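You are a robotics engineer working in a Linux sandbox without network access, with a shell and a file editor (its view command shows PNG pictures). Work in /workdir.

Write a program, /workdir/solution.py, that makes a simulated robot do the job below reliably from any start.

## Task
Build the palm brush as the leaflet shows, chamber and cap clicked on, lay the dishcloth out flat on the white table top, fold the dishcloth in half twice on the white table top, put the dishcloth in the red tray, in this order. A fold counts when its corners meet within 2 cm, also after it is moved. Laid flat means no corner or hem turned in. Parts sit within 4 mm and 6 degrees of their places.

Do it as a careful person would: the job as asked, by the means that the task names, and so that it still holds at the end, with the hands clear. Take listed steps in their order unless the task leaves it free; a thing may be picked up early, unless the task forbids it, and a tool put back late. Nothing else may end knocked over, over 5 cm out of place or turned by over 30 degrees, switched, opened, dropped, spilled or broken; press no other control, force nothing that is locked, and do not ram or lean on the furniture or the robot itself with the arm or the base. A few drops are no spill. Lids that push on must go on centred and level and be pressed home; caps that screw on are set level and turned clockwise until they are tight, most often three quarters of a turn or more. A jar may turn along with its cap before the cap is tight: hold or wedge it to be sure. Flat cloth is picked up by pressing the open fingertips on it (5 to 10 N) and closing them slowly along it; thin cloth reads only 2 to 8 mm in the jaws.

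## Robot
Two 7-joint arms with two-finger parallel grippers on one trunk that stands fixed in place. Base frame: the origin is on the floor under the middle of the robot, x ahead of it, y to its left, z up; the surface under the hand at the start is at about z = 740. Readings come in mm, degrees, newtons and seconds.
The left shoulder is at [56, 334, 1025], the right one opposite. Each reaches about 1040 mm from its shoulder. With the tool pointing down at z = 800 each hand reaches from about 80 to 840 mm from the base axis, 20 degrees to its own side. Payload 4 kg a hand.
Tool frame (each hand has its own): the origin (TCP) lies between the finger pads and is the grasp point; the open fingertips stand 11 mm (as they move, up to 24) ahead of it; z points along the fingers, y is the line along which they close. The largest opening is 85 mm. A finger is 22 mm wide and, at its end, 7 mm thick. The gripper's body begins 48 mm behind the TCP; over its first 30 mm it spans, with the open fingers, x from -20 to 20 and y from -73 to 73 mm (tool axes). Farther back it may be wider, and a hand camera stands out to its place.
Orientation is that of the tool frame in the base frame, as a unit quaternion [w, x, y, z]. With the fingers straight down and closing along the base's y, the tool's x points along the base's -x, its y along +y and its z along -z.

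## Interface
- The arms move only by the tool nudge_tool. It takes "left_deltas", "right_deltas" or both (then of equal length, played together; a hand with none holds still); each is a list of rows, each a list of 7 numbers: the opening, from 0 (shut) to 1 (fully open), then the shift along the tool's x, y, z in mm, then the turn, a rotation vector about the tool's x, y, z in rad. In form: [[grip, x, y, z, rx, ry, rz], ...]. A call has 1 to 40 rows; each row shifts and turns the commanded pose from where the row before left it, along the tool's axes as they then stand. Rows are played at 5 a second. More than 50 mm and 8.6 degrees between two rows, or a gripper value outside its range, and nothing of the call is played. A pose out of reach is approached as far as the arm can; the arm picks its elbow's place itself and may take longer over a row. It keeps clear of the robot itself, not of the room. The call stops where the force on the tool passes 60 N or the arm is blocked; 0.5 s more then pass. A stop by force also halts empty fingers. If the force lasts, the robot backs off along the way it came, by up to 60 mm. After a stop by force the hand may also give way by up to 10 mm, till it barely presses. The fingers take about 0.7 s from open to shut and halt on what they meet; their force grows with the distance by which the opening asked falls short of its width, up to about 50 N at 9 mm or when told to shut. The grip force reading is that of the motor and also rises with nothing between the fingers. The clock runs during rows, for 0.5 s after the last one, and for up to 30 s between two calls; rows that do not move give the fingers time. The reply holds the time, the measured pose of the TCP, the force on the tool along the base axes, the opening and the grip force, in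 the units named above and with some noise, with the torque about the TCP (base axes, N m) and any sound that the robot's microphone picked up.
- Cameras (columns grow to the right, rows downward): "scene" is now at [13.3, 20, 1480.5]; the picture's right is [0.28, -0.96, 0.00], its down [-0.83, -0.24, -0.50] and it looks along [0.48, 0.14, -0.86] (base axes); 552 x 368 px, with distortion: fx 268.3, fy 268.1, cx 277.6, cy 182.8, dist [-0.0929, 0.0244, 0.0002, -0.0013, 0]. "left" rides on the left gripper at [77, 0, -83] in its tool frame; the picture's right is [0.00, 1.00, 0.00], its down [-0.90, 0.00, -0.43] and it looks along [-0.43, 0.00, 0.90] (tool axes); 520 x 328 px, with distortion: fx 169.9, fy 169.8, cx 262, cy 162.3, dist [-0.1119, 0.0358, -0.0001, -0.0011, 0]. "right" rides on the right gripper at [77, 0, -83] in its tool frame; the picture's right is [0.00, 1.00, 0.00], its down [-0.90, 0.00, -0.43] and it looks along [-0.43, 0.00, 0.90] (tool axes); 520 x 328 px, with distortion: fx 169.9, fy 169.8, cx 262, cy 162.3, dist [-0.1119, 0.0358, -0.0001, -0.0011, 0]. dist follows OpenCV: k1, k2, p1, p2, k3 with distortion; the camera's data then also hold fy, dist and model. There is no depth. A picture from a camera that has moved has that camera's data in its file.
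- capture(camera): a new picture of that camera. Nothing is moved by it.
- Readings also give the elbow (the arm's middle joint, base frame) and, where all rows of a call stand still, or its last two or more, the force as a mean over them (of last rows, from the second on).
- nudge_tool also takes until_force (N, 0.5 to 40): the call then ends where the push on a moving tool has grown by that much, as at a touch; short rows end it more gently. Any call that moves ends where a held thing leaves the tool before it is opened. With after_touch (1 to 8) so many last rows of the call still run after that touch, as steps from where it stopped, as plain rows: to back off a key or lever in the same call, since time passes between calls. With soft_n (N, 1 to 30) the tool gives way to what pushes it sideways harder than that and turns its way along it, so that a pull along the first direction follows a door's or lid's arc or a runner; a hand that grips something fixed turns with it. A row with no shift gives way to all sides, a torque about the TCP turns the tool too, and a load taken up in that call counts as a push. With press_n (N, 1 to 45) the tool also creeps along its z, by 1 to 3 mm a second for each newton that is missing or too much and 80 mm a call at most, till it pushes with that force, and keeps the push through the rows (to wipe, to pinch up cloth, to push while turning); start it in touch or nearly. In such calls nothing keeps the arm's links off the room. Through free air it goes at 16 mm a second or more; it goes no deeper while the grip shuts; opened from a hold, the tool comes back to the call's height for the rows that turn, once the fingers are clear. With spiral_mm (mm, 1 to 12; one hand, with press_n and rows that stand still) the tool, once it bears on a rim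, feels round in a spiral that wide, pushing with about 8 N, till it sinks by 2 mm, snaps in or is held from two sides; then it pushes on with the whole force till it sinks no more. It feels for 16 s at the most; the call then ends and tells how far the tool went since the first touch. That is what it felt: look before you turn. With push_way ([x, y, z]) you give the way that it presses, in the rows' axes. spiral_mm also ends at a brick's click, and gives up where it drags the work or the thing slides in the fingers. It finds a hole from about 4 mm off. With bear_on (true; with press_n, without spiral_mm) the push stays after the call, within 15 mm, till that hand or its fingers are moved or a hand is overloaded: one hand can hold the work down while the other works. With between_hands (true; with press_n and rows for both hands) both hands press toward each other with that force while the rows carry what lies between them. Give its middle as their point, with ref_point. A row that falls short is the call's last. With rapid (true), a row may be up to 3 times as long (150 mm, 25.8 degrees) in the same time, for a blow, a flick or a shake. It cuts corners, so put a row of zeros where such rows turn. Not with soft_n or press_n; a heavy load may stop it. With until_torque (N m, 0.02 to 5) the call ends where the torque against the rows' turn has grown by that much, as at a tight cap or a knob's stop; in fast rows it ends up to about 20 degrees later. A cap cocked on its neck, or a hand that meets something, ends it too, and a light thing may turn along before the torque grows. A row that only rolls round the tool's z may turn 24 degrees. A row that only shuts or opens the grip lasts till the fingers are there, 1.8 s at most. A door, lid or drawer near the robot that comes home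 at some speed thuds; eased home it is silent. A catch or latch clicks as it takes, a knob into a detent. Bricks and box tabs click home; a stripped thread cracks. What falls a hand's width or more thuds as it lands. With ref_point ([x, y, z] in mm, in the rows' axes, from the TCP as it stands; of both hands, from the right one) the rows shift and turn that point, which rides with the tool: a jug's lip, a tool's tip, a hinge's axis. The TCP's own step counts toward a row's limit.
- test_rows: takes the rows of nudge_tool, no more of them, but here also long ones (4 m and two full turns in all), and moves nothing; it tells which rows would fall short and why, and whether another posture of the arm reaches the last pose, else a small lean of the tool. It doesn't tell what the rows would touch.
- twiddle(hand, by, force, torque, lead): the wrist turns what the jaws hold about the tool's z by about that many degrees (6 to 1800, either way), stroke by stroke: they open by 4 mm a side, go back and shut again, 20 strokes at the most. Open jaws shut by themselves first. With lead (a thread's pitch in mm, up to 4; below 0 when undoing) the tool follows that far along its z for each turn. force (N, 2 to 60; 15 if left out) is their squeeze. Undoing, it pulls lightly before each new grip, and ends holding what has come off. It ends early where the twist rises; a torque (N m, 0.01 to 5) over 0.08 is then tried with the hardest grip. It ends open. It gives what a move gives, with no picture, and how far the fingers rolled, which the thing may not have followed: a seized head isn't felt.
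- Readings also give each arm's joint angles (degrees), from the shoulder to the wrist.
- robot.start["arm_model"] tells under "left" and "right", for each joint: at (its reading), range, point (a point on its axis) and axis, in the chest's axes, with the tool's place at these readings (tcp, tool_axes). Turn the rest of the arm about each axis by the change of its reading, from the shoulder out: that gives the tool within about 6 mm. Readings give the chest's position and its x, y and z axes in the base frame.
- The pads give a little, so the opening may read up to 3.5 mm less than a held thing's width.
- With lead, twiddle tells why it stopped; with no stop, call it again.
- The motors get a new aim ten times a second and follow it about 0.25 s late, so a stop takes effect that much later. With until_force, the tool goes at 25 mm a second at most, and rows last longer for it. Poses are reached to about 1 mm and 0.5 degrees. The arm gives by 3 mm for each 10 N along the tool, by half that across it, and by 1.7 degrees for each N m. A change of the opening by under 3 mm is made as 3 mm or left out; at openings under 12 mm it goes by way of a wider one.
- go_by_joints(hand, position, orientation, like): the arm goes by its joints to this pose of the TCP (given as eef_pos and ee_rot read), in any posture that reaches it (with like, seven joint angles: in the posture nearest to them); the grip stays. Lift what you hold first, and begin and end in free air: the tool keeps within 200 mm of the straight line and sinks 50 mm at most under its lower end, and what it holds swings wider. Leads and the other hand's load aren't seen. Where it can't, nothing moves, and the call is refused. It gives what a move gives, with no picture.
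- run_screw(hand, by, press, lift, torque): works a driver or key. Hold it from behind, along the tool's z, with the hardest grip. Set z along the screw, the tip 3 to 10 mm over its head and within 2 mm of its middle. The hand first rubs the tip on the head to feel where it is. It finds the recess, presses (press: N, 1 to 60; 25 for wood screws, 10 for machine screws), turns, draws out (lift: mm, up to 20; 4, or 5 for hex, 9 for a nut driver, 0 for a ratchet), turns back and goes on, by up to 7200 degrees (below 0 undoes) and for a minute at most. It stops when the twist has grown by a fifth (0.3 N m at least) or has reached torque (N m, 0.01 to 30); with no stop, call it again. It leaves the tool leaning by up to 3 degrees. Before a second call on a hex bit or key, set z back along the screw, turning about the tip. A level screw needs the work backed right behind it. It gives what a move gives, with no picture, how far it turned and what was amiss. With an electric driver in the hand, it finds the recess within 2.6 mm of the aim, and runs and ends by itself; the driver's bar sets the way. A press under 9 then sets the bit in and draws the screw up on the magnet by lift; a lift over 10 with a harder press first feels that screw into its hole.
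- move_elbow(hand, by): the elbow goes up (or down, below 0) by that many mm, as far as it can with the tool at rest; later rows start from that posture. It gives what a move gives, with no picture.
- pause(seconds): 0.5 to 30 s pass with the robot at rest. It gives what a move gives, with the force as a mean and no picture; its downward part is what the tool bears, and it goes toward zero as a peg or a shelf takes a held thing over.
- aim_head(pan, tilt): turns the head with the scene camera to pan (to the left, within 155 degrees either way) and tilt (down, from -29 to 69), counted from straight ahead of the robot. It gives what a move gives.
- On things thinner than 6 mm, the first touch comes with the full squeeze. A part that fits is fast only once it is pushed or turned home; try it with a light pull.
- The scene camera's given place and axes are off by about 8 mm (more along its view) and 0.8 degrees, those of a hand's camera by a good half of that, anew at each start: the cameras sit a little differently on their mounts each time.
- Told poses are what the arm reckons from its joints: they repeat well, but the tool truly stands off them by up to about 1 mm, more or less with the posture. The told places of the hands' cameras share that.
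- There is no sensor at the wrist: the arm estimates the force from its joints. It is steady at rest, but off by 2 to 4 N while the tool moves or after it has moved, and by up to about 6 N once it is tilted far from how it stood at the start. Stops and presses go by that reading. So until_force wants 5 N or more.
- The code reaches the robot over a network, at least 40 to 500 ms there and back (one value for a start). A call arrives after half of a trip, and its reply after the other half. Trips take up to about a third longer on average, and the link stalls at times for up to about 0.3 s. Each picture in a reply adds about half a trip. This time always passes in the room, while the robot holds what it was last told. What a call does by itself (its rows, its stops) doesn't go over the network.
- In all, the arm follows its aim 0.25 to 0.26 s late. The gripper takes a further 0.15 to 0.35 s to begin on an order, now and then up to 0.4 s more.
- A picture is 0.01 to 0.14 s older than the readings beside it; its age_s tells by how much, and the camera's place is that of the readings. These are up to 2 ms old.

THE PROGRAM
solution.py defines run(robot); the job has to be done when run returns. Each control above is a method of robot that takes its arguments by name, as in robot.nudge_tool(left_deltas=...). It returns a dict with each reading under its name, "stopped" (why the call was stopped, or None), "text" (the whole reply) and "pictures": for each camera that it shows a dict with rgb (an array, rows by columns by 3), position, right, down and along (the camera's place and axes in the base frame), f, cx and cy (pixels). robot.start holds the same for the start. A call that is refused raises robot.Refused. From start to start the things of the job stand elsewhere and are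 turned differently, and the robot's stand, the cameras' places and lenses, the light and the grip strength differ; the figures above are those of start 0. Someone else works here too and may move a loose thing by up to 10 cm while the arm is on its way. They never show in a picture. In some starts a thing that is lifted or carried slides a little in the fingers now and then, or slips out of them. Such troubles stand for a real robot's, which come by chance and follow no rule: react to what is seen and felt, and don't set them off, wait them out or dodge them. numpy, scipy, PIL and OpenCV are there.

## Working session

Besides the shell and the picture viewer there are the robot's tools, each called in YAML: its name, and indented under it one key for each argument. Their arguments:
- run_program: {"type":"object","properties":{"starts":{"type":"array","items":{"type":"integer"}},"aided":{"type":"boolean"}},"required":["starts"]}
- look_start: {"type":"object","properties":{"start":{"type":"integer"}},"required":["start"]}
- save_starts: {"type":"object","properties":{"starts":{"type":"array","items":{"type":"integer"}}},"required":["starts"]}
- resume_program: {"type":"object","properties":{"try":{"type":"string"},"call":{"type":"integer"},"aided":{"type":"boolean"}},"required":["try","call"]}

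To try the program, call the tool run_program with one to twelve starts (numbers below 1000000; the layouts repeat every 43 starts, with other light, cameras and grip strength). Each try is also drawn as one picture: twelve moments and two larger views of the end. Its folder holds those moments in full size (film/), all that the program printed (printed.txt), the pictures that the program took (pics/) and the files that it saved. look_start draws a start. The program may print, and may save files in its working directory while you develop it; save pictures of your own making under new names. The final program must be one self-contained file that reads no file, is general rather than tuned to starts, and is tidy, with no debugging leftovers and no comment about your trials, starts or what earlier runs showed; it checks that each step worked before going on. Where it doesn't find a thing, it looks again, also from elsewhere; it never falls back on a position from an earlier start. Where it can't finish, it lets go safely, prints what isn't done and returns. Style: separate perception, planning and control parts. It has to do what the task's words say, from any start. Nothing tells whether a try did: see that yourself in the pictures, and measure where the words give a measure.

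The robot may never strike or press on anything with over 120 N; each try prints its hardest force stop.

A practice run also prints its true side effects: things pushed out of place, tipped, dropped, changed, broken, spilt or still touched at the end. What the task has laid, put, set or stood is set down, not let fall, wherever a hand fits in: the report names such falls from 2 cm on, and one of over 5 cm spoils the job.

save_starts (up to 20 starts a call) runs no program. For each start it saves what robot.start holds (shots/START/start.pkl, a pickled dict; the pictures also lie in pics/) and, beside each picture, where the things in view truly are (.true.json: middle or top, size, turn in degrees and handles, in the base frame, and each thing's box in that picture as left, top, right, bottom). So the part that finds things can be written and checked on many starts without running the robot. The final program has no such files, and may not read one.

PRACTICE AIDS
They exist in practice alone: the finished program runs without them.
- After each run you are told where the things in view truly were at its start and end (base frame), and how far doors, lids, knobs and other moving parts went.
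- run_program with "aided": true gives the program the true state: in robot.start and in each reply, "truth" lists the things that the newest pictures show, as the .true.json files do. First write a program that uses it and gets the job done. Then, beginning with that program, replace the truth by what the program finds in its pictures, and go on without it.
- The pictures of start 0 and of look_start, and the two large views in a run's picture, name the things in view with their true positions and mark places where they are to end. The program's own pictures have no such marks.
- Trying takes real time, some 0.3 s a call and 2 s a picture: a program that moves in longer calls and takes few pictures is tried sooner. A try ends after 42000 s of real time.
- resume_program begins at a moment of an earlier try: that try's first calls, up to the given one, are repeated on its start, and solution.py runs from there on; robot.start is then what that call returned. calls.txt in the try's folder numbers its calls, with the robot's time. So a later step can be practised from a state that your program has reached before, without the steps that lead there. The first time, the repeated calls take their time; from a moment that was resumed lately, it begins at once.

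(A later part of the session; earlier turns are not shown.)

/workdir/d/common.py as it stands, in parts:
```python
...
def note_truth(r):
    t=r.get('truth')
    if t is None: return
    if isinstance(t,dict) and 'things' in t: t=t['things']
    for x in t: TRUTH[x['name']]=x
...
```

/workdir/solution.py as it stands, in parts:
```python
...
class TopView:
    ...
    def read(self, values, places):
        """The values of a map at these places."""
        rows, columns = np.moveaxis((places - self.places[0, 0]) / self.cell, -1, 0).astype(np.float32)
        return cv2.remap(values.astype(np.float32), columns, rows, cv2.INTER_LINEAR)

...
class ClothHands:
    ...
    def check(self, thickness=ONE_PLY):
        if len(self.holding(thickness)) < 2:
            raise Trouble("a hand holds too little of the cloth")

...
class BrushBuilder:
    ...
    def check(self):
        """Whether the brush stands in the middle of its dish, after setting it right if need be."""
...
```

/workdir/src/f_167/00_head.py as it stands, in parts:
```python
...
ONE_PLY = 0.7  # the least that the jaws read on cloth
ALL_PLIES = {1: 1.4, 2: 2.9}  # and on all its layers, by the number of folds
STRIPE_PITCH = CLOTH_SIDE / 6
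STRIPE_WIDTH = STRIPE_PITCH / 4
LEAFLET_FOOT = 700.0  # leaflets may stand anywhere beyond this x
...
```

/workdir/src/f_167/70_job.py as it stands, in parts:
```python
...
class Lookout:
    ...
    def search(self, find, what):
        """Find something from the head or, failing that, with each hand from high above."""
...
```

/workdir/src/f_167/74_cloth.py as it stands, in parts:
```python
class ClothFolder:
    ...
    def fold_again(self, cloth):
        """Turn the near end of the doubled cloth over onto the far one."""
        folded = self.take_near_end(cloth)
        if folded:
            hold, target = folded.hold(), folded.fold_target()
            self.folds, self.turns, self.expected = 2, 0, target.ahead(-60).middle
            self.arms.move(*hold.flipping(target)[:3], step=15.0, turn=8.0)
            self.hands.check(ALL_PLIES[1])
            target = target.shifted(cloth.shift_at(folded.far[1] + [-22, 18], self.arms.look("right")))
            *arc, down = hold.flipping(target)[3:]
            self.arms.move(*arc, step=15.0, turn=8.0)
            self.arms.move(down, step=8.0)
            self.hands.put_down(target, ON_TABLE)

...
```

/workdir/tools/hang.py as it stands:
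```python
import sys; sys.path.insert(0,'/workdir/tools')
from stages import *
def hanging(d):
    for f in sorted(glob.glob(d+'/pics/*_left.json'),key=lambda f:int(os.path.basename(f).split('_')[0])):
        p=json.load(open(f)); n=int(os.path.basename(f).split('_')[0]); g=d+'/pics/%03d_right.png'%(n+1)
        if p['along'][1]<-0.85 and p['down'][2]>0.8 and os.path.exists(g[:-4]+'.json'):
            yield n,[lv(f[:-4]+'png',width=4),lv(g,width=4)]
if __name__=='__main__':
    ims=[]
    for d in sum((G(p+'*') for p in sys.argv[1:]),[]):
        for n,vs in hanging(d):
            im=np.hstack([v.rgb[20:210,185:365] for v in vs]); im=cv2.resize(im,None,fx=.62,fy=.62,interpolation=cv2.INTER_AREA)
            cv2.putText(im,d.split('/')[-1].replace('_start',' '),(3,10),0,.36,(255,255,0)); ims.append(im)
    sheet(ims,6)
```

```bash
cd /workdir && cat f/60_control.py; cat d/common.py
```

```text
# ======================================================================================
# Control
# ======================================================================================

class Arms:
    """Moves the two hands along straight lines and keeps the latest readings."""

    def __init__(self, robot):
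        self.robot = robot
        self.reading = dict(robot.start)
        self.asked_width = {hand: min(self.width(hand), FULL_OPEN) for hand in HANDS}
        self.mount_error = {camera: np.zeros(6) for camera in (*HANDS, "scene")}
        self.calls = self.snaps = 0

    def call(self, control, **arguments):
        try:
            reply = getattr(self.robot, control)(**arguments)
        except self.robot.Refused as refusal:
            raise Trouble(f"the robot refused: {refusal}") from refusal
        self.reading.update(reply)
        self.calls += 1
        self.snaps += sum(line.startswith("heard") and ("snap" in line or "click" in line)
                          for line in reply["text"].splitlines())
        return reply

    # Readings

    def width(self, hand):
        return self.reading[hand + "_grip_width"]

    def squeeze(self, hand):
        return self.reading[hand + "_grasp_force"]

    def force(self, hand):
        return np.array(self.reading[hand + "_wrist_force"], float)

    def joints(self, hand):
        return np.array(self.reading[hand + "_joint angles"], float)

    def pose(self, hand):
        axes = tool_axes(self.reading, hand)
        lean = unit(-axes[:2, 2]) * math.degrees(math.acos(min(1.0, -axes[2, 2])))
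        upright = turning([*left_of(lean), 0]).T @ axes
        tcp, yaw = np.array(self.reading[hand + "_eef_pos"], float), heading(upright[:2, 1]) - 90
        missing = 180 - self.joints(hand)[[4, 6]].sum() - wrist_turn(hand, tcp, yaw)
        return Pose(tcp, yaw + SIDE[hand] * 360 * round(missing / 360), lean, self.asked_width[hand])

    def look(self, camera):
        reply = self.call("capture", camera=camera)
        tool = None if camera == "scene" else self.pose(camera).opened(self.width(camera))
        return View(reply["pictures"][camera], self.mount_error[camera], tool)

    # Moves

    @staticmethod
    def _row(before, after):
        shift = before.axes.T @ (after.tcp - before.tcp)
        turn = Rotation.from_matrix(before.axes.T @ after.axes).as_rotvec()
        return [float(x) for x in (np.clip(after.width / FULL_OPEN, 0, 1), *shift, *turn)]

    def _steps(self, way, step, turn):
        """Cut a way, a list of {hand: pose}, into the poses of single rows."""
        now = {hand: self.pose(hand) for hand in HANDS if any(hand in stop for stop in way)}
        steps = [now]
        for stop in way:
            goal = {**now, **stop}
            count = 1
            for hand in now:
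                a, b = now[hand], goal[hand]
                angle = math.hypot(b.yaw - a.yaw, norm(b.lean - a.lean))
                count = max(count, math.ceil(norm(b.tcp - a.tcp) / step), math.ceil(angle / turn))
            steps += [{hand: now[hand].blend(goal[hand], (i + 1) / count) for hand in now}
                      for i in range(count)]
            now = goal
        return steps

    def _rows(self, steps):
        return {hand + "_deltas": [self._row(a[hand], b[hand]) for a, b in zip(steps, steps[1:])]
                for hand in steps[0]}

    def _play(self, steps, **options):
        """Play the steps; return the reason if they were cut short."""
        now = {hand: self.pose(hand) for hand in HANDS}
        if min(gap_between({**now, **stop}) for stop in steps) < min(gap_between(now), 0) - 8:
            return "the hands would meet"
        for first in range(0, len(steps) - 1, 40):
            part = steps[first:first + 41]
            self.call("nudge_tool", **self._rows(part), **options)
            self.asked_width.update({hand: pose.width for hand, pose in part[-1].items()})
            if self.reading["stopped"]:
                return self.reading["stopped"]
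            if "out of reach" in self.reading["text"]:
                return "out of reach"
        return None

    def _distance(self, hand, pose):
        """How far the hand is from a pose; a degree counts like a millimetre."""
        turn = Rotation.from_matrix(tool_axes(self.reading, hand).T @ pose.axes).magnitude()
        return norm(pose.tcp - self.reading[hand + "_eef_pos"]) + math.degrees(turn)

    def move(self, *way, step=30.0, turn=6.0, within=8.0, **options):
        """Go through the stops of a way. Raise Trouble if the hands do not arrive."""
        steps = self._steps(way, step, turn)
        reason = self._play(steps, **options)
        for _ in range(3):
            if reason and "left the tool" in reason:
                gaps = [sum(self._distance(hand, pose) + abs(pose.width - self.width(hand))
                            for hand, pose in stop.items()) for stop in steps[:-1]]
                steps = self._steps(steps[int(np.argmin(gaps)) + 1:], step, turn)
                reason = self._play(steps, **options)
        if reason and any(self._distance(hand, pose) > within for hand, pose in steps[-1].items()):
            raise Trouble(f"a move ended early ({reason})")

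    def travel(self, *way):
        """Move quickly through free air."""
        self.move(*way, step=46.0, turn=8.0)

    def settle(self, goal, step=15.0):
        """Move, then take out what error is left."""
        self.move(goal, step=step)
        if any(norm(self.pose(hand).tcp - pose.tcp) > 0.6 for hand, pose in goal.items()):
            self.move(goal)

    def fly(self, goal, over=CRUISE_Z):
        """Go up until the fingertips are at height over, across, and down to the goal.

        Hands that would come close on the way go across farther apart.
        """
        def high(poses, apart=0):
            return {hand: reaching(hand, pose.tip_at(max(pose.tip[2], over)).shifted([0, SIDE[hand] * apart, 0]))
                    for hand, pose in poses.items()}
        now = {hand: self.pose(hand) for hand in goal}
        way = [high(now), high(goal)]
        if len(goal) == 2 and min(map(gap_between, self._steps(way, 46.0, 16.0))) < 20:
            way[1:1] = high(now, 60), high(goal, 60)
        self.travel(*way, goal)

    def rise(self, hands, by):
        self.move({hand: reaching(hand, self.pose(hand).raised(by)) for hand in hands}, step=15.0)

    def park(self, hands=HANDS):
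        """Take the empty hands out to the sides, in their usual postures."""
        def astray(hand):
            return self._distance(hand, parked(hand)) > 10
        goal = {hand: parked(hand) for hand in hands if astray(hand) and not self.wound(hand)}
        if goal:
            with suppress(Trouble):
                self.fly(goal)
        for hand in hands:
            if astray(hand) or self.wound(hand):
                self.unwind(hand, parked(hand))
        self.raise_elbows(30)

    def wound(self, hand):
        """Whether the wrist has passed over to its other bend, or the arm is much twisted."""
        _, _, upper_arm, _, forearm, wrist, _ = self.joints(hand)
        return wrist < 0 or abs(forearm) > 100 or abs(upper_arm) > 85

    def unwind(self, hand, goal):
        """Go up, then by the joints to the goal, in the usual posture."""
        with suppress(Trouble):
            self.rise([hand], max(CRUISE_Z + 50 - self.pose(hand).tip[2], 0))
        joints = [-SIDE[hand] * heading(goal.tcp[:2] - SHOULDER[hand][:2]), 20, 0, 90, 0, 70,
                  180 - wrist_turn(hand, goal.tcp, goal.yaw)]
        x, y, z, w = Rotation.from_matrix(goal.axes).as_quat()
        self.call("go_by_joints", hand=hand, position=goal.tcp.tolist(), orientation=[w, x, y, z], like=joints)

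    def elbow_swing(self, hand):
        """The angle by which the elbow has swung aside from above the line from shoulder to wrist."""
        line = unit(self.pose(hand).wrist - SHOULDER[hand])
        elbow, up = (unit(np.cross(line, way)) for way in (self.reading[hand + "_elbow"] - SHOULDER[hand], [0, 0, 1]))
        return math.degrees(math.acos(np.clip(elbow @ up, -1, 1)))

    def raise_elbows(self, beyond):
        for hand in HANDS:
            if self.elbow_swing(hand) > beyond:
                with suppress(Trouble):
                    self.call("move_elbow", hand=hand, by=300)

    # Fingers and forces

    def holds(self, hand):
        return self.asked_width[hand] < self.width(hand) - 0.8 and self.squeeze(hand) > 5

    def set_width(self, hands, width):
        self.move({hand: self.pose(hand).opened(width) for hand in hands})

    def press(self, hands, force, widths, shifts=None):
        """Push along the fingers with this force while they go through these openings.

        With shifts, each hand slides that far over the table from the fourth row on.
        """
        rows = {}
        for hand in hands:
            step = self.pose(hand).axes.T @ at_height(shifts[hand], 0.0) / (len(widths) - 3) if shifts else np.zeros(3)
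            rows[hand + "_deltas"] = [[float(width) / FULL_OPEN, *(step * (row >= 3)).tolist(), 0, 0, 0]
                                      for row, width in enumerate(widths)]
        self.call("nudge_tool", **rows, press_n=force)
        self.asked_width.update({hand: float(widths[-1]) for hand in hands})

    def press_along(self, way, force):
        """Push along the fingers with this force, then follow a way that starts where the hands are."""
        steps = [way[0]] * 7 + way
        self.call("nudge_tool", **self._rows(steps), press_n=force)

    def press_down(self, hand, force, rows, shift=(0, 0)):
        """Push straight down, however the hand leans, while shifting it a little."""
        axes = self.pose(hand).axes
        step = axes.T @ at_height(shift, 0.0) / 3
        grip = self.asked_width[hand] / FULL_OPEN
        deltas = [[grip, *(step * (row < 3)).tolist(), 0, 0, 0] for row in range(rows)]
        self.call("nudge_tool", **{hand + "_deltas": deltas}, press_n=force, push_way=(-axes[2]).tolist())

    def push_until_snap(self, hand):
        """Push down harder and harder, making up for the arm's outward give, then ease off."""
        give = unit(self.pose(hand).tcp[:2] - SHOULDER[hand][:2]) * 0.13
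        snaps, pushed = self.snaps, 0.0
        for force in (8, 18, 27, 36, 45):
            if self.snaps == snaps:
                self.press_down(hand, force, 7, -give * (force - pushed))
                pushed = force
        if self.snaps == snaps and not self.reading["stopped"]:
            self.move({hand: self.pose(hand).raised(-3)}, step=1.0)
        self.move({hand: self.pose(hand).shifted(at_height(give * pushed, 0.3 * pushed + 2))}, step=4.0)
import pickle, os, re
np.set_printoptions(precision=1,suppress=True,linewidth=200)
def startno(): return int(re.findall(r'start(\d+)',os.getcwd())[-1])
def runno(): return int(re.findall(r'(\d+)_start\d+',os.getcwd())[-1])
TRUTH={}; DEV={}
def note_truth(r):
    t=r.get('truth')
    if t is None: return
    if isinstance(t,dict) and 'things' in t: t=t['things']
    for x in t: TRUTH[x['name']]=x
class Spy:
    """dev wrapper: records truth and pictures"""
    def __init__(s,robot):
        s.r=robot; s.start=robot.start; s.Refused=robot.Refused; s.last=dict(robot.start); s.n=0; s.calls=0; note_truth(robot.start); DEV['spy']=s
    def __getattr__(s,k):
        f=getattr(s.r,k)
        def g(**kw):
            r=f(**kw); note_truth(r); s.calls+=1
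            if k=='capture':
                c=kw['camera']; s.n+=1
                pic=dict(r['pictures'][c]); pic['rgb']=np.asarray(pic['rgb'],np.uint8)
                pickle.dump({'cam':c,'pic':pic,'truth':dict(TRUTH),'err':DEV['arms'].mount_error[c].copy(),'read':{a:b for a,b in s.last.items() if a not in('pictures','truth','arm_model')}},open(f'v{s.n:03d}_{c}.pkl','wb'))
            elif k!='test_rows':
                j=lambda:[round(x) for x in s.last[kw['hand']+'_joint angles']]
                if k in('go_by_joints','move_elbow'): a=j()
                s.last.update(r)
                if k in('go_by_joints','move_elbow'): log(f"  by joints {k[0]} {kw['hand'][0]} {a}>{j()}".replace(', ',','))
                x=[x[:150] for x in r['text'].split('\n') if 'reach' in x or 'meet' in x or ('stopped' in x) or 'heard' in x]
                if x and k!='move_elbow': log('  ! '+str(x))
            return r
        return g
def log(text):
    s=DEV['spy']; line=f"{s.last['time']:.0f} c{s.calls} v{s.n} {text}"
    with open('log.txt','a') as f: f.write(line+'\n')
def report(text): log(text)
_init=Arms.__init__
def _i(s,r): DEV['arms']=s; _init(s,r)
Arms.__init__=_i
```

```bash
cd /workdir && cp solution.py src/solution_167.py && cat > d/v.py <<'E'
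def run(robot):
    s=robot.start
    print({k:s[k] for k in s if 'grip_w' in k or 'grasp' in k or 'eef_pos' in k}, s.get('stopped'))
    for c in ('left','right','scene'):
        r=robot.capture(camera=c); note_truth(r)
    print({k:v for k,v in TRUTH['dishcloth'].items() if k not in('box',)})
    for i in range(3):
        r=robot.pause(seconds=1); print({k:r[k] for k in r if 'grip_w' in k or 'grasp' in k})
E
./mk v; cat d/tl.py; cat d/stat.py; grep -h "held " runs/16[1-6]*/log.txt | head -40
```

```text
def tray_state(tag,both=False):
    A=DEV['arms']
    if both: A.look('left')
    A.look('right'); t=DEV['F'].bench.tray; a=wrap(t.yaw-90,90); T=np.array([toward(a),toward(a+90)]); c=cc(); p=(c[:,:2]-t.centre)@T.T
    log(f"  {tag} S{np.linalg.norm(c[:,None]-c,axis=-1).max():.0f} "+' '.join(f"{k}({p[k,0]:.0f},{p[k,1]:.0f},{c[k,2]-740:.0f})" for k in (0,3,2,1))+f" w{A.width('left')} {A.width('right')}")
_pd=ClothHands.put_down
def _put(s,hold,way):
    if way is IN_TRAY: tray_state('landed',True)
    _pd(s,hold,way)
ClothHands.put_down=_put
def offs():
    c=cc(); o=np.argsort(c[:,2]); t=DEV['F'].bench.tray; T=np.eye(2)
    d=(c[o]-c[o[0]])[:,:2]@T.T
    sp=np.linalg.norm(c[:,None]-c,axis=-1).max()
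    return f"SPREAD {sp:.0f} "+' '.join(f"c{k}({e[0]:.0f},{e[1]:.0f},z{z-740:.0f})" for k,e,z in zip(o,d[:,:2],c[o,2]))
_gaps=gaps
def gaps():
    g=_gaps()
    return offs() if g.startswith('SPREAD') else g
_lk=Cloth.likeness
def _like(a,b): r=_lk(a,b); DEV['like']=r; return r
Cloth.likeness=_like
def widths():
    A=DEV['arms']; return ' '.join(f"w{A.width(h)} f{A.squeeze(h):.0f}" for h in HANDS)+f" like {DEV.pop('like',0):.2f}"
_ch=ClothHands.carry
def _carry(s,*a): log('  held '+widths()); _ch(s,*a)
ClothHands.carry=_carry
_tf=ClothHands.take_by_faces
def _take(s,hold,th):
    c0=DEV['c0']=cc(); far=int(np.argmax(c0[:,0]))
    try: return _tf(s,hold,th)
    finally:
        s.arms.look('right'); log(f"  faces {widths()} over {DEV['over']} pulled {(cc()[far]-c0[far])[:2].round()}")
ClothHands.take_by_faces=_take
_sl=Folded.slide
def _slide(s,lane):
    r=_sl(s,lane); DEV['over']=s.overhangs.round()
    if r: log(f"  slide {(r[1]-r[0]).round().astype(int).tolist()} over {DEV['over']}")
    return r
Folded.slide=_slide
_pu=Arms.push_until_snap
def _push(s,h):
    n=s.calls; k=s.snaps; _pu(s,h); log(f"  push calls {s.calls-n} snap {s.snaps-k}")
Arms.push_until_snap=_push
_mt=ClothFolder.measure_table
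def _m(s):
    t=_mt(s); tb=TRUTH['white table top']['top']; log(f"  table err {t.front-tb[0]+400:.1f} {t.right-tb[1]+695:.1f}"); return t
ClothFolder.measure_table=_m
_ut=ClothFolder.update_tray
def _u(s):
    f=find_tray
    def g(*v):
        t=f(*v); T=TRUTH['red tray']
        log(f"  tray n{len(v)} "+(f"err {(t.centre-T['centre'][:2]).round()} {wrap(t.yaw-T['yaw'],90):.0f}" if t else 'none')); return t
    globals()['find_tray']=g
    try: return _ut(s)
    finally: globals()['find_tray']=f
ClothFolder.update_tray=_u

_ps=plan_squaring
def plan_squaring(f,b):
    k=f.corners; c=cc(); log(f"  diag seen {norm(k[0]-k[2])-norm(k[1]-k[3]):.0f} true {norm(c[0]-c[2])-norm(c[1]-c[3]):.0f}"); return _ps(f,b)

_sa=Cloth.shift_at
def _shift(s,p,v):
    r=_sa(s,p,v); far=int(np.argmax(cc()[:,0])); log(f"  shift seen {r} true {(cc()[far]-DEV['c0'][far])[:2].round()}"); return r
Cloth.shift_at=_shift


_pl=Arms._play
def _play(s,steps,**o):
    now={h:s.pose(h) for h in HANDS}; g=min(gap_between({**now,**k}) for k in steps)
    if g<10:
        import traceback; log(f"  GAP {g:.0f} "+'>'.join(f.name for f in traceback.extract_stack()[-6:-2]))
    return _pl(s,steps,**o)
Arms._play=_play
610 c13 v6   held 2.9 w3.7 w3.3
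616 c14 v6   held 2.9 w3.7 w3.3
610 c13 v6   held 2.9 w3.3 w3.0
615 c14 v6   held 2.9 w3.3 w3.0
614 c2 v2   held 2.9 w3.3 w3.3
610 c13 v6   held 2.9 w1.5 w3.7
694 c44 v12   held w2.2 f44 w3.0 f44 like 0.00
764 c77 v20   held w1.5 f44 w8.5 f23 like 0.00
832 c110 v26   held w1.5 f44 w8.1 f36 like 0.00
870 c126 v28   held w1.5 f44 w1.9 f44 like 0.00
964 c166 v36   held w2.2 f44 w2.2 f44 like 0.97
1039 c200 v45   held 1.4 w2.2 w2.2
1145 c245 v57   held 2.9 w3.7 w3.7
1150 c246 v57   held 2.9 w3.7 w3.7
```

resume_program:
  try: "168_start1041"
  call: 276
  aided: true

```text
start 1041: the program ran to its end; ended at 524 s after 6 calls; force stops 0; side effects: dish cloth is still touched; picture: runs/169_start1041/film.png
truly, at the start (base frame, mm): drip dish middle [614.0, -41.0, 756.0], turned 76.0 degrees; drain grid middle [642.0, 222.0, 748.0], turned 97.0 degrees; bristle head middle [611.0, 123.0, 758.0], turned 105.0 degrees; soap chamber middle [739.0, 132.0, 759.0], turned -103.0 degrees; push cap middle [746.0, 49.0, 750.0], turned 151.0 degrees; dishcloth middle [647.0, -297.0, 758.0], its own corners [[606.0, -280.0, 741.0], [617.0, -375.0, 741.0], [791.0, -356.0, 742.0], [681.0, -155.0, 741.0]], 39% lying open; white table top top [660.0, 150.0, 740.0], turned 90.0 degrees; set tray top [396.0, 110.0, 744.0], turned -90.0 degrees; sandal soap middle [505.0, 315.0, 749.0], turned -81.0 degrees; rose soap middle [420.0, 315.0, 749.0], turned -95.0 degrees; red tray middle [396.0, 110.0, 754.0], turned -90.0 degrees; sampler box right side middle [472.0, 414.0, 741.0], turned to -0.0 degrees (shut 90.0, open 0.0); sampler box right back ear middle [561.0, 414.0, 741.0], turned to 0.0 degrees (shut 90.0, open 0.0); sampler box right front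 ear middle [382.0, 414.0, 741.0], turned to -0.0 degrees (shut 90.0, open 0.0); sampler box right lid wing middle [648.0, 425.0, 741.0], turned to 0.0 degrees (shut 90.0, open 0.0); sampler box middle [472.0, 520.0, 741.0], turned -90.0 degrees
truly, at the end (base frame, mm): drip dish middle [615.0, -42.0, 756.0], turned 76.0 degrees; bristle head middle [614.0, -42.0, 782.0], turned 91.0 degrees; soap chamber middle [614.0, -42.0, 812.0], turned -121.0 degrees; push cap middle [614.0, -42.0, 835.0], turned 139.0 degrees; dishcloth middle [329.0, -244.0, 882.0], its own corners [[325.0, -192.0, 954.0], [327.0, -190.0, 951.0], [327.0, -192.0, 953.0], [326.0, -185.0, 954.0]], 7% lying open; white table top top [660.0, 150.0, 740.0], turned 90.0 degrees; set tray top [396.0, 110.0, 744.0], turned -90.0 degrees; red tray middle [396.0, 110.0, 754.0], turned -90.0 degrees
truly, parts that move: sampler box right side turns from 90 (shut) to 0 (open) degrees: -0 at the start, -0 to -0 on the way, -0 at the end; sampler box right back ear turns from 90 (shut) to 0 (open) degrees: 0 at the start, 0 to 0 on the way, 0 at the end; sampler box right front ear turns from 90 (shut) to 0 (open) degrees: -0 at the start, -0 to -0 on the way, -0 at the end; sampler box right lid wing turns from 90 (shut) to 0 (open) degrees: 0 at the start, 0 to 0 on the way, 0 at the end; sampler box left front ear turns from 90 (shut) to 0 (open) degrees: -0 at the start, -0 to -0 on the way, -0 at the end; sampler box front wall turns from 90 (shut) to 0 (open) degrees: -0 at the start, -0 to -0 on the way, -0 at the end; sampler box left side turns from 90 (shut) to 0 (open) degrees: -0 at the start, -0 to -0 on the way, -0 at the end; sampler box wall top turns from 90 (shut) to 0 (open) degrees: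 -0 at the start, -0 to -0 on the way, -0 at the end
{'left_eef_pos': [325.7, -187.0, 953.7], 'left_grip_width': 3.9, 'left_grasp_force': 48.6, 'right_eef_pos': [325.0, -322.9, 954.1], 'right_grip_width': 2.8, 'right_grasp_force': 49.0} None
{'name': 'dishcloth', 'centre': [328.0, -244.0, 882.0], 'corners': [[314.0, -171.0, 827.0], [324.0, -327.0, 929.0], [341.0, -318.0, 830.0], [335.0, -171.0, 842.0]], 'top_z': 954.0, 'own_corners': [[325.0, -192.0, 954.0], [327.0, -190.0, 952.0], [327.0, -192.0, 953.0], [326.0, -185.0, 954.0]], 'lies_open': 0.08}
{'left_grip_width': 3.9, 'left_grasp_force': 49.2, 'right_grip_width': 2.8, 'right_grasp_force': 48.6}
{'left_grip_width': 3.9, 'left_grasp_force': 49.1, 'right_grip_width': 2.8, 'right_grasp_force': 49.0}
{'left_grip_width': 3.9, 'left_grasp_force': 48.6, 'right_grip_width': 2.8, 'right_grasp_force': 48.8}
```

```bash
cd /workdir && ./mk && ls runs/169_start1041/pics && python - <<'E'
import cv2,glob,numpy as np
ims=[cv2.imread(f) for f in sorted(glob.glob('runs/169_start1041/pics/*.png')) if 'scene' not in f][-2:]
im=np.hstack([cv2.resize(i[20:260,140:400],None,fx=2.2,fy=2.2,interpolation=cv2.INTER_CUBIC) for i in ims]); cv2.imwrite('v/a.png',im)
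E
```

```text
321_left.json
321_left.png
322_right.json
322_right.png
323_scene.json
323_scene.png
```

View /workdir/v/a.png

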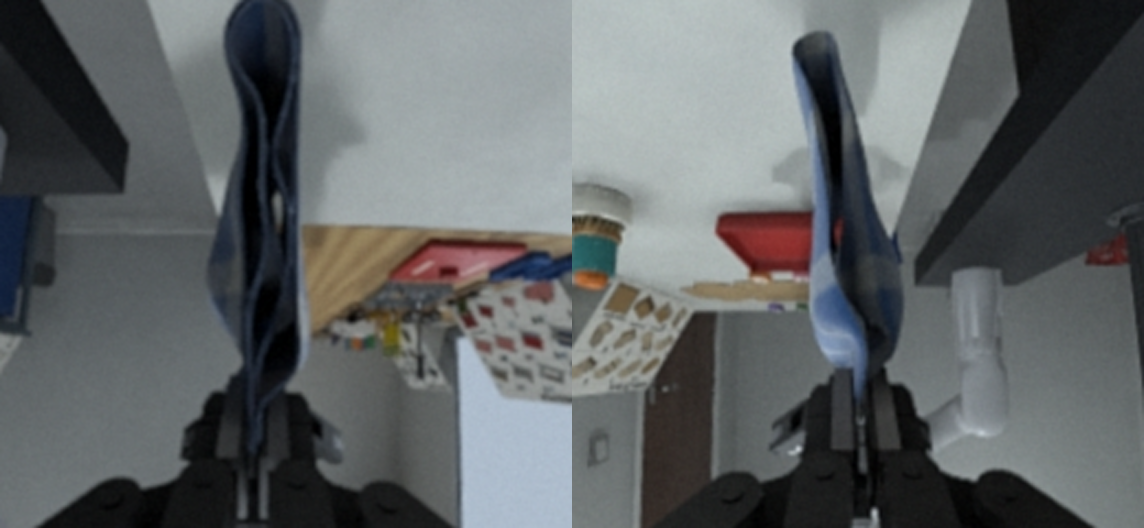

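```bash
cd /workdir; python - <<'E'
import glob,re,collections
rows=[]
for f in sorted(glob.glob('runs/*/log.txt')):
    run=int(f.split('/')[1].split('_')[0])
    if run<126: continue
    last=None
    for l in open(f):
        m=re.search(r'(fold_again|put_in_tray)',l)
        if m: last=m.group(1)
        m=re.search(r'faces w([\d.]+) f(\d+) w([\d.]+) f(\d+)',l)
        if m: rows.append((last,f.split('/')[1],float(m[1]),float(m[3]),int(m[2]),int(m[4])))
for k in ('fold_again','put_in_tray',None):
    r=[x for x in rows if x[0]==k]
    print(k,len(r))
    for i in (2,3): print('  ',sorted(collections.Counter(x[i] for x in r).items()))
print([x[1:4] for x in rows if x[0]=='put_in_tray' and min(x[2:4])<3.1])
print([x[1:4] for x in rows if x[0]=='fold_again' and min(x[2:4])<1.7])
# pairs
d=collections.defaultdict(dict)
for x in rows: d[x[1]].setdefault(x[0],x[2:4])
import numpy as np
a=np.array([[*v['fold_again'],*v['put_in_tray']] for v in d.values() if 'fold_again' in v and 'put_in_tray' in v])
print(len(a)); print(sorted(collections.Counter((a[:,2]-a[:,0]).round(1).tolist()).items())); print(sorted(collections.Counter((a[:,3]-a[:,1]).round(1).tolist()).items()))
E
```

```text
fold_again 70
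   [(1.9, 2), (2.0, 3), (2.2, 4), (2.3, 23), (2.4, 16), (2.5, 12), (2.6, 6), (2.8, 3), (8.8, 1)]
   [(1.9, 3), (2.0, 2), (2.2, 2), (2.3, 22), (2.4, 18), (2.5, 14), (2.6, 6), (2.8, 1), (2.9, 2)]
put_in_tray 71
   [(1.9, 1), (2.7, 1), (3.0, 1), (3.1, 1), (3.3, 1), (3.4, 1), (3.5, 4), (3.6, 3), (3.7, 1), (3.8, 1), (3.9, 9), (4.0, 18), (4.1, 4), (4.2, 2), (4.3, 10), (4.4, 6), (4.5, 2), (4.8, 4), (8.4, 1)]
   [(1.1, 1), (1.6, 1), (2.3, 1), (3.0, 2), (3.1, 1), (3.2, 1), (3.3, 1), (3.4, 1), (3.5, 1), (3.6, 3), (3.7, 2), (3.8, 3), (3.9, 9), (4.0, 13), (4.1, 4), (4.2, 2), (4.3, 10), (4.4, 7), (4.5, 3), (4.7, 1), (4.8, 3), (5.0, 1)]
None 0
   []
   []
[('127_start74', 3.4, 3.0), ('129_start87', 4.4, 1.6), ('150_start134', 2.7, 1.1), ('154_start134', 3.0, 2.3), ('164_start1021', 3.7, 3.0), ('166_start1021', 1.9, 4.4)]
[]
63
[(-4.8, 1), (-0.3, 1), (0.4, 1), (0.7, 1), (0.9, 1), (1.1, 2), (1.2, 7), (1.4, 3), (1.5, 3), (1.6, 10), (1.7, 3), (1.8, 4), (1.9, 7), (2.0, 11), (2.1, 3), (2.4, 3), (2.6, 1), (6.1, 1)]
[(-1.2, 1), (-0.8, 1), (0.6, 1), (0.7, 1), (0.8, 1), (1.0, 1), (1.1, 4), (1.2, 5), (1.4, 3), (1.5, 5), (1.6, 10), (1.7, 2), (1.8, 2), (1.9, 6), (2.0, 8), (2.1, 4), (2.3, 3), (2.4, 2), (2.5, 1), (2.6, 1), (2.7, 1)]
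```

```bash
cd /workdir && python tools/hang.py 159 160 163 164 165 166 167 168 169; cat f/30_cloth.py; cat tools/stages.py | head -40
```

```text
@dataclass(frozen=True)
class Table:
    """The two edges of the white table top that lie near the work."""

    front: float
    right: float


def find_table(view):
    top = TopView(view, TABLE_Z, (120, -780), (640, 0), 3.0)
    white = top.shape(cv2.MORPH_OPEN, (np.hypot(top.red, top.blue) < 0.17) & (top.light > -0.75), 15)
    for patch in top.patches(white & top.seen)[:1]:
        x, y = np.moveaxis(np.where(patch[..., None], top.places, np.inf), -1, 0)
        fronts, rights = x.min(axis=0)[patch.any(axis=0)], y.min(axis=1)[patch.any(axis=1)]
        return Table(float(np.percentile(fronts, 25)), float(np.percentile(rights, 35)))
    return None


def refine_table(views, rough):
    """The table's edges from the hands' cameras, which see the white end close by; or None."""
    along = np.arange(30, 330, 4.0)
    edges = []
    for axis, outward in enumerate(-np.eye(3)[:2]):
        points = at_height([rough.front, rough.right] + np.outer(along, np.eye(2)[1 - axis]), TABLE_Z)
        found = []
        for view in views:
            white = np.exp(view.tints[..., 1] + view.tints[..., 2])
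            pixels, contrast = find_edges(view, white, points, np.tile(outward, (len(points), 1)), (26, 44)[axis])
            places = at_height(view.on_plane(pixels, TABLE_Z), TABLE_Z)
            tints = view.sample(view.project(places - 7 * outward)[None], view.tints)[0]
            white_inside = (np.abs(tints[:, :2]).max(axis=1) < 0.1) & (tints[:, 2] > -0.6)
            found += list(places[(contrast > 0.15) & white_inside, axis])
        if len(found) < 10:
            return None
        edges.append(float(np.median(found)))
    return Table(*edges)


@dataclass(frozen=True)
class Corner:
    """A point of the cloth's outline that sticks out."""

    place: np.ndarray
    outward: np.ndarray
    quality: float  # 1 for one of the cloth's own corners lying open, 0 for a round fold
    even: bool = False  # whether two hems of the same colour meet here
    rolled: bool = False  # whether it is a corner rolled up to a sharp point


@dataclass(frozen=True)
class Frame:
    """The corners of a flat or folded cloth, anticlockwise, and how far short of each the outline stays."""

    corners: np.ndarray
    cuts: np.ndarray

    @property
    def sides(self):
        return np.linalg.norm(np.roll(self.corners, -1, axis=0) - self.corners, axis=1)

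    @property
    def middles(self):
        return (np.roll(self.corners, -1, axis=0) + self.corners) / 2

    def outward(self, index):
        """The way that a corner points."""
        return unit(sum(unit(self.corners[index] - self.corners[(index + step) % 4]) for step in (-1, 1)))

    def fits(self, first, second, cut):
        """Whether its sides have lengths within these ranges, in turn, and no corner lacks more than cut."""
        low, high = np.transpose([first, second] * 2)
        return bool(((low < self.sides) & (self.sides < high) & (self.cuts < cut)).all())


FAR, NEAR = {"left": 1, "right": 0}, {"left": 2, "right": 3}  # the corners of a frame along the base's y


class Cloth:
    """The cloth's outline on the table, and its pattern."""

    def __init__(self, outline, whole, blue_at):
        self.outline = outline  # anticlockwise, a point each millimetre
        self.whole = whole  # whether all of it was in view
        self.blue_at = blue_at
        moments = cv2.moments(outline.astype(np.float32))
        self.area = moments["m00"]
        self.centre = np.array([moments["m10"], moments["m01"]]) / self.area

    def _edge(self, index, first, last):
        """The middle and direction of a stretch of the outline, and how far it strays from straight."""
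        points = self.outline[np.arange(index + first, index + last) % len(self.outline)]
        middle = points.mean(axis=0)
        way = np.linalg.svd(points - middle, full_matrices=False)[2][0]
        return middle, way * np.sign(way @ (points[-1] - points[0])), np.abs((points - middle) @ left_of(way)).max()

    def _pattern_match(self, place, first, second):
        """How well the stripes between two edges agree with a corner's, and whether just one hem is pale."""
        spots = grid_of((3, 3), (66, 66), 2.0)
        blue = np.nan_to_num(self.blue_at(place + spots @ [first, second])).ravel()
        shifts = list(itertools.product((-1, 2, STRIPE_WIDTH - 1, STRIPE_WIDTH + 2), repeat=2))
        patterns = [((spots + shift) % STRIPE_PITCH > STRIPE_WIDTH).all(axis=-1).ravel() for shift in shifts]
        matches = np.corrcoef([blue + 1e-6 * spots[..., 0].ravel(), *patterns])[0, 1:]
        return float(matches.max()), bool(np.ptp(shifts[matches.argmax()]) > STRIPE_WIDTH / 2)

    def _bend(self, index, near, far):
        """Where the stretches of outline on either side of a point meet: place, directions, turn and stray."""
        (before, coming, stray), (after, going, other) = self._edge(index, -far, -near), self._edge(index, near, far)
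        place = before + coming * np.linalg.lstsq(np.array([coming, going]).T, after - before, rcond=None)[0][0]
        return place, coming, going, wrap(heading(going) - heading(coming)), max(stray, other)

    def corner_toward(self, direction):
        """The point that lies farthest this way; of a corner, the point where its edges meet."""
        index = int((self.outline @ toward(direction)).argmax())
        _, coming, _, turn, _ = self._bend(index, 3, 22)
        tip = Corner(self.outline[index], -left_of(toward(heading(coming) + turn / 2)), 0.45 * ramp(turn, 35, 90),
                     rolled=self._bend(index, 5, 30)[3] > 110)
        for _ in range(3):
            place, coming, going, turn, stray = self._bend(index, 10, 48)
            if not 50 < turn < 150:
                return tip
            index = int(np.linalg.norm(self.outline - place, axis=1).argmin())
        point, outward = self.outline[index], -left_of(toward(heading(coming) + turn / 2))
        cut = norm(place - point) * np.sign((place - point) @ outward)
        match, mixed = self._pattern_match(place, -coming, going)
        quality = ramp(turn, 50, 75) * ramp(cut, 20, 10) * ramp(stray, 9, 3) * (1 + 2 * ramp(match, 0.4, 0.82)) / 3
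        corner = Corner(place if cut < 11 else point, outward, float(quality), match > 0.65 and not mixed)
        return max(tip, corner, key=lambda found: found.quality)

    def frame(self, line):
        """The four-sided frame that fits the outline, its first side running about along line."""
        centre, _, angle = cv2.minAreaRect(self.outline.astype(np.float32))
        angle = line + wrap(angle - line, 90)
        axes = np.array([toward(angle), toward(angle + 90)])
        local = (self.outline - centre) @ axes.T
        half, corners = np.abs(local).max(axis=0), []
        for signs in ((-1, -1), (1, -1), (1, 1), (-1, 1)):
            inside = half - local * signs
            edges = []
            for along, across, length, breadth in ((*inside.T, *half), (*inside.T[::-1], *half[::-1])):
                near = (along > 0.2 * length) & (along < 1.1 * length) & (across < 0.7 * breadth)
                edges.append(np.polyfit(along[near], across[near], 1) if near.sum() > 8 else (0.0, 0.0))
            (slope, offset), (other_slope, other_offset) = edges
            meeting = np.linalg.lstsq([[-slope, 1], [1, -other_slope]], [offset, other_offset], rcond=None)[0]
            corners.append(centre + (half - meeting) * signs @ axes)
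        return Frame(np.array(corners), cKDTree(self.outline).query(corners)[0])

    def extremes(self):
        """All corners and bulges, at least 30 mm apart."""
        found = []
        for corner in sorted(map(self.corner_toward, range(0, 360, 12)), key=lambda corner: -corner.quality):
            if all(norm(corner.place - other.place) > 30 for other in found):
                found.append(corner)
        return found

    def likeness(self, other):
        """How well two sights of the cloth agree where both show the table; near 1 if it has not moved."""
        places = grid_of(self.outline.min(axis=0) - 30, self.outline.max(axis=0) + 30, 3.0)
        blues = np.array([cloth.blue_at(places).ravel() for cloth in (self, other)])
        blues = blues[:, np.isfinite(blues).all(axis=0)]
        return float(np.corrcoef(blues)[0, 1]) if blues.size > 200 else 0.0

    def shift_at(self, place, view):
        """How far the pattern around a place has moved by the time of a later picture; zero if it is not found."""
        reach = 18
        top = TopView(view, TABLE_Z + 3, place - 32 - reach, place + 32 + reach, 1.0)
        before = np.nan_to_num(self.blue_at(top.places[reach:-reach, reach:-reach]))
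        matches = cv2.matchTemplate(blueness(top), before, cv2.TM_CCOEFF_NORMED)
        return (np.array(np.unravel_index(matches.argmax(), matches.shape)) - reach) * (matches.max() > 0.8)


def blueness(top):
    return np.minimum(top.blue - top.red, 3.5 * top.blue)


def find_cloth(views, table, cell=1.5):
    """The cloth on the table in these pictures, or None. It is deep blue with pale stripes, also along two hems."""
    tops = [TopView(view, TABLE_Z + 1, (table.front + 2, table.right - 20), (880, 360), cell) for view in views]
    top, seen = tops[0], np.any([top.seen for top in tops], axis=0)
    blue = np.min([np.where(top.seen, blueness(top), 9) for top in tops], axis=0) * seen
    for patch in top.patches(top.shape(cv2.MORPH_CLOSE, blue > 0.45, 20))[:1]:
        if patch.sum() * cell ** 2 < 3000:
            break
        near = top.shape(cv2.MORPH_DILATE, patch, 26)
        around = (top.shape(cv2.MORPH_DILATE, patch, 60) & ~near & seen & (np.abs(blue) < 0.13)).astype(np.float32)
        bare = cv2.GaussianBlur(blue * around, (0, 0), 20 / cell) / (cv2.GaussianBlur(around, (0, 0), 20 / cell) + 1e-4)
        pale = top.shape(cv2.MORPH_OPEN, near & (cv2.GaussianBlur(blue, (0, 0), 0.8) - bare > 0.1), 4)
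        hems = top.shape(cv2.MORPH_OPEN, top.shape(cv2.MORPH_CLOSE, pale, 30) & ~patch, 6)
        patch = top.shape(cv2.MORPH_CLOSE, patch | hems, 22)
        return Cloth(top.outline(patch), not (top.shape(cv2.MORPH_DILATE, patch, 8) & ~seen).any(),
                     lambda places: top.read(np.where(seen, blue, np.nan), places))
    return None
import sys,json,os; sys.path.insert(0,'/workdir/tools')
from lib import *
from lib import _T
CAM=np.array([[0,1,0],[-0.9041,0,-0.4274],[-0.4274,0,0.9041]]).T
def lv(f,err=np.zeros(6),width=85):
    p=json.load(open(f[:-4]+'.json')); p['rgb']=cv2.imread(f)[:,:,::-1]
    t=_T(); A=np.array([p['right'],p['down'],p['along']]).T; t.axes=A@CAM.T; t.tcp=np.array(p['position'])-t.axes@CAMERA_ON_TOOL; t.width=width
    v=View(p,err,t); v.tool=t; return v
def pic(vs,c,r,cell):
    g=grid_of(c-r,c+r,cell)[::-1,::-1]; acc=0; ws=0
    for v in vs:
        px=v.project(at_height(g,742.)); w=v.shows(px)*np.exp(-np.linalg.norm(g-v.position[:2],axis=-1)/15)+1e-30
        acc=acc+v.sample(px)*w[...,None]; ws=ws+w
    return np.ascontiguousarray(np.clip(acc/ws[...,None],0,255).astype(np.uint8))
W=survey_poses(np.array([400,-300.]),872)['left'].width
def stages(d):
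    err={}
    for h in HANDS:
        vs=[lv(f) for f in sorted(glob.glob(d+f'/pics/*_{h}.png'))[1:5]]
        err[h]=fit_tray(vs,find_tray(*vs))[1]
    got={}
    for f in sorted(glob.glob(d+'/pics/*_left.png'),key=lambda f:int(os.path.basename(f).split('_')[0]))[5:]:
        n=int(os.path.basename(f).split('_')[0]); g=d+'/pics/%03d_right.png'%(n+1)
        if not os.path.exists(g) or not os.path.exists(f[:-4]+'.json') or not os.path.exists(g[:-4]+'.json'): continue
        vs=[lv(f,err['left'],W),lv(g,err['right'],W)]
        if min(v.tool.tcp[2] for v in vs)<860: continue
        c=find_cloth(vs,Table(205,-640))
        if c is None or not c.whole: continue
        fr=c.frame(90); a=c.area/CLOTH_SIDE**2
        k='flat' if a>0.9 else 'half' if fr.fits((132,165),(235,315),25) and 'flat' in got else 'quarter' if fr.fits((118,180),(100,180),30) and 'half' in got else None
        if k=='flat': got={}
        if k and (k=='flat' or k not in got): got[k]=(n,vs,c,fr)
        if k=='quarter': got['last']=(n,vs,c,fr)
    return got
if __name__=='__main__':
    ims=[]
    ds=G(sys.argv[1]+'_start*'); ds=ds[int(sys.argv[2]):int(sys.argv[3])] if len(sys.argv)>2 else ds
    for d in ds:
        got=stages(d); s=d.split('/')[-1]
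        for k,r in (('flat',175),('half',175),('quarter',100),('last',100)):
```

View /workdir/v/a.png

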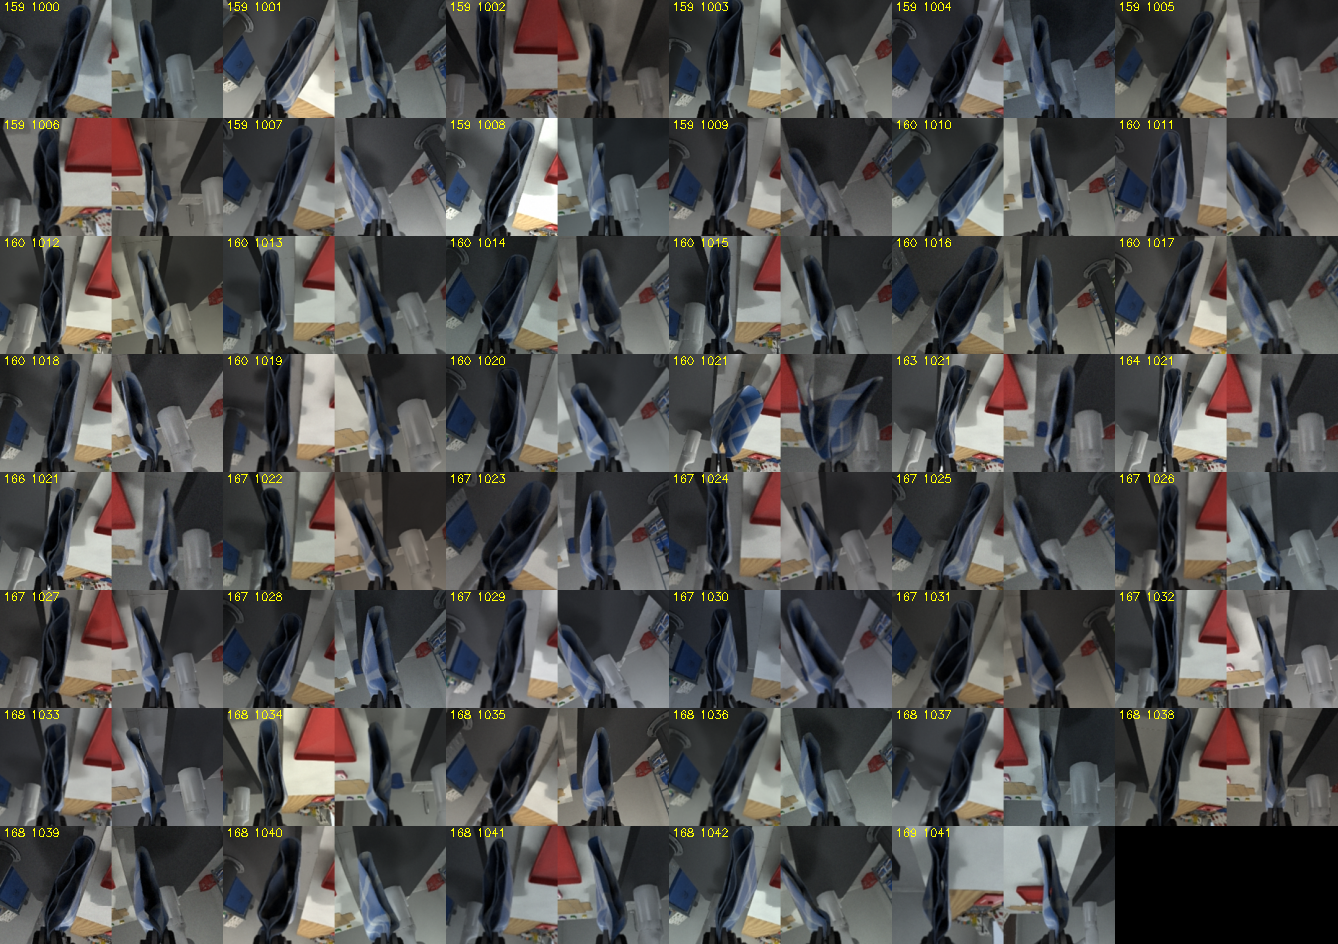

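```bash
cd /workdir && python - <<'E'
import re
def sub(f,a,b,n=1):
    s=open(f).read(); assert s.count(a)==n,(f,a,s.count(a)); open(f,'w').write(s.replace(a,b))
sub('f/00_head.py',"ALL_PLIES = {1: 1.4, 2: 2.9}  # and on all its layers, by the number of folds\n","ALL_PLIES = {1: 1.4, 2: 2.9}  # and on all its layers, by the number of folds\nHELD_PLIES = {1: 1.2, 2: 2.5}  # likewise once they have been pressed for a while\n")
sub('f/74_cloth.py',"check(ALL_PLIES[","check(HELD_PLIES[",3)
E
./mk; diff solution.py src/solution_167.py; cp -r f src/f_170
```

```text
37d36
< HELD_PLIES = {1: 1.2, 2: 2.5}  # likewise once they have been pressed for a while
2372c2371
<             self.hands.check(HELD_PLIES[1])
---
>             self.hands.check(ALL_PLIES[1])
2394c2393
<             self.hands.check(HELD_PLIES[2])
---
>             self.hands.check(ALL_PLIES[2])
2411c2410
<             self.hands.check(HELD_PLIES[2])
---
>             self.hands.check(ALL_PLIES[2])
```

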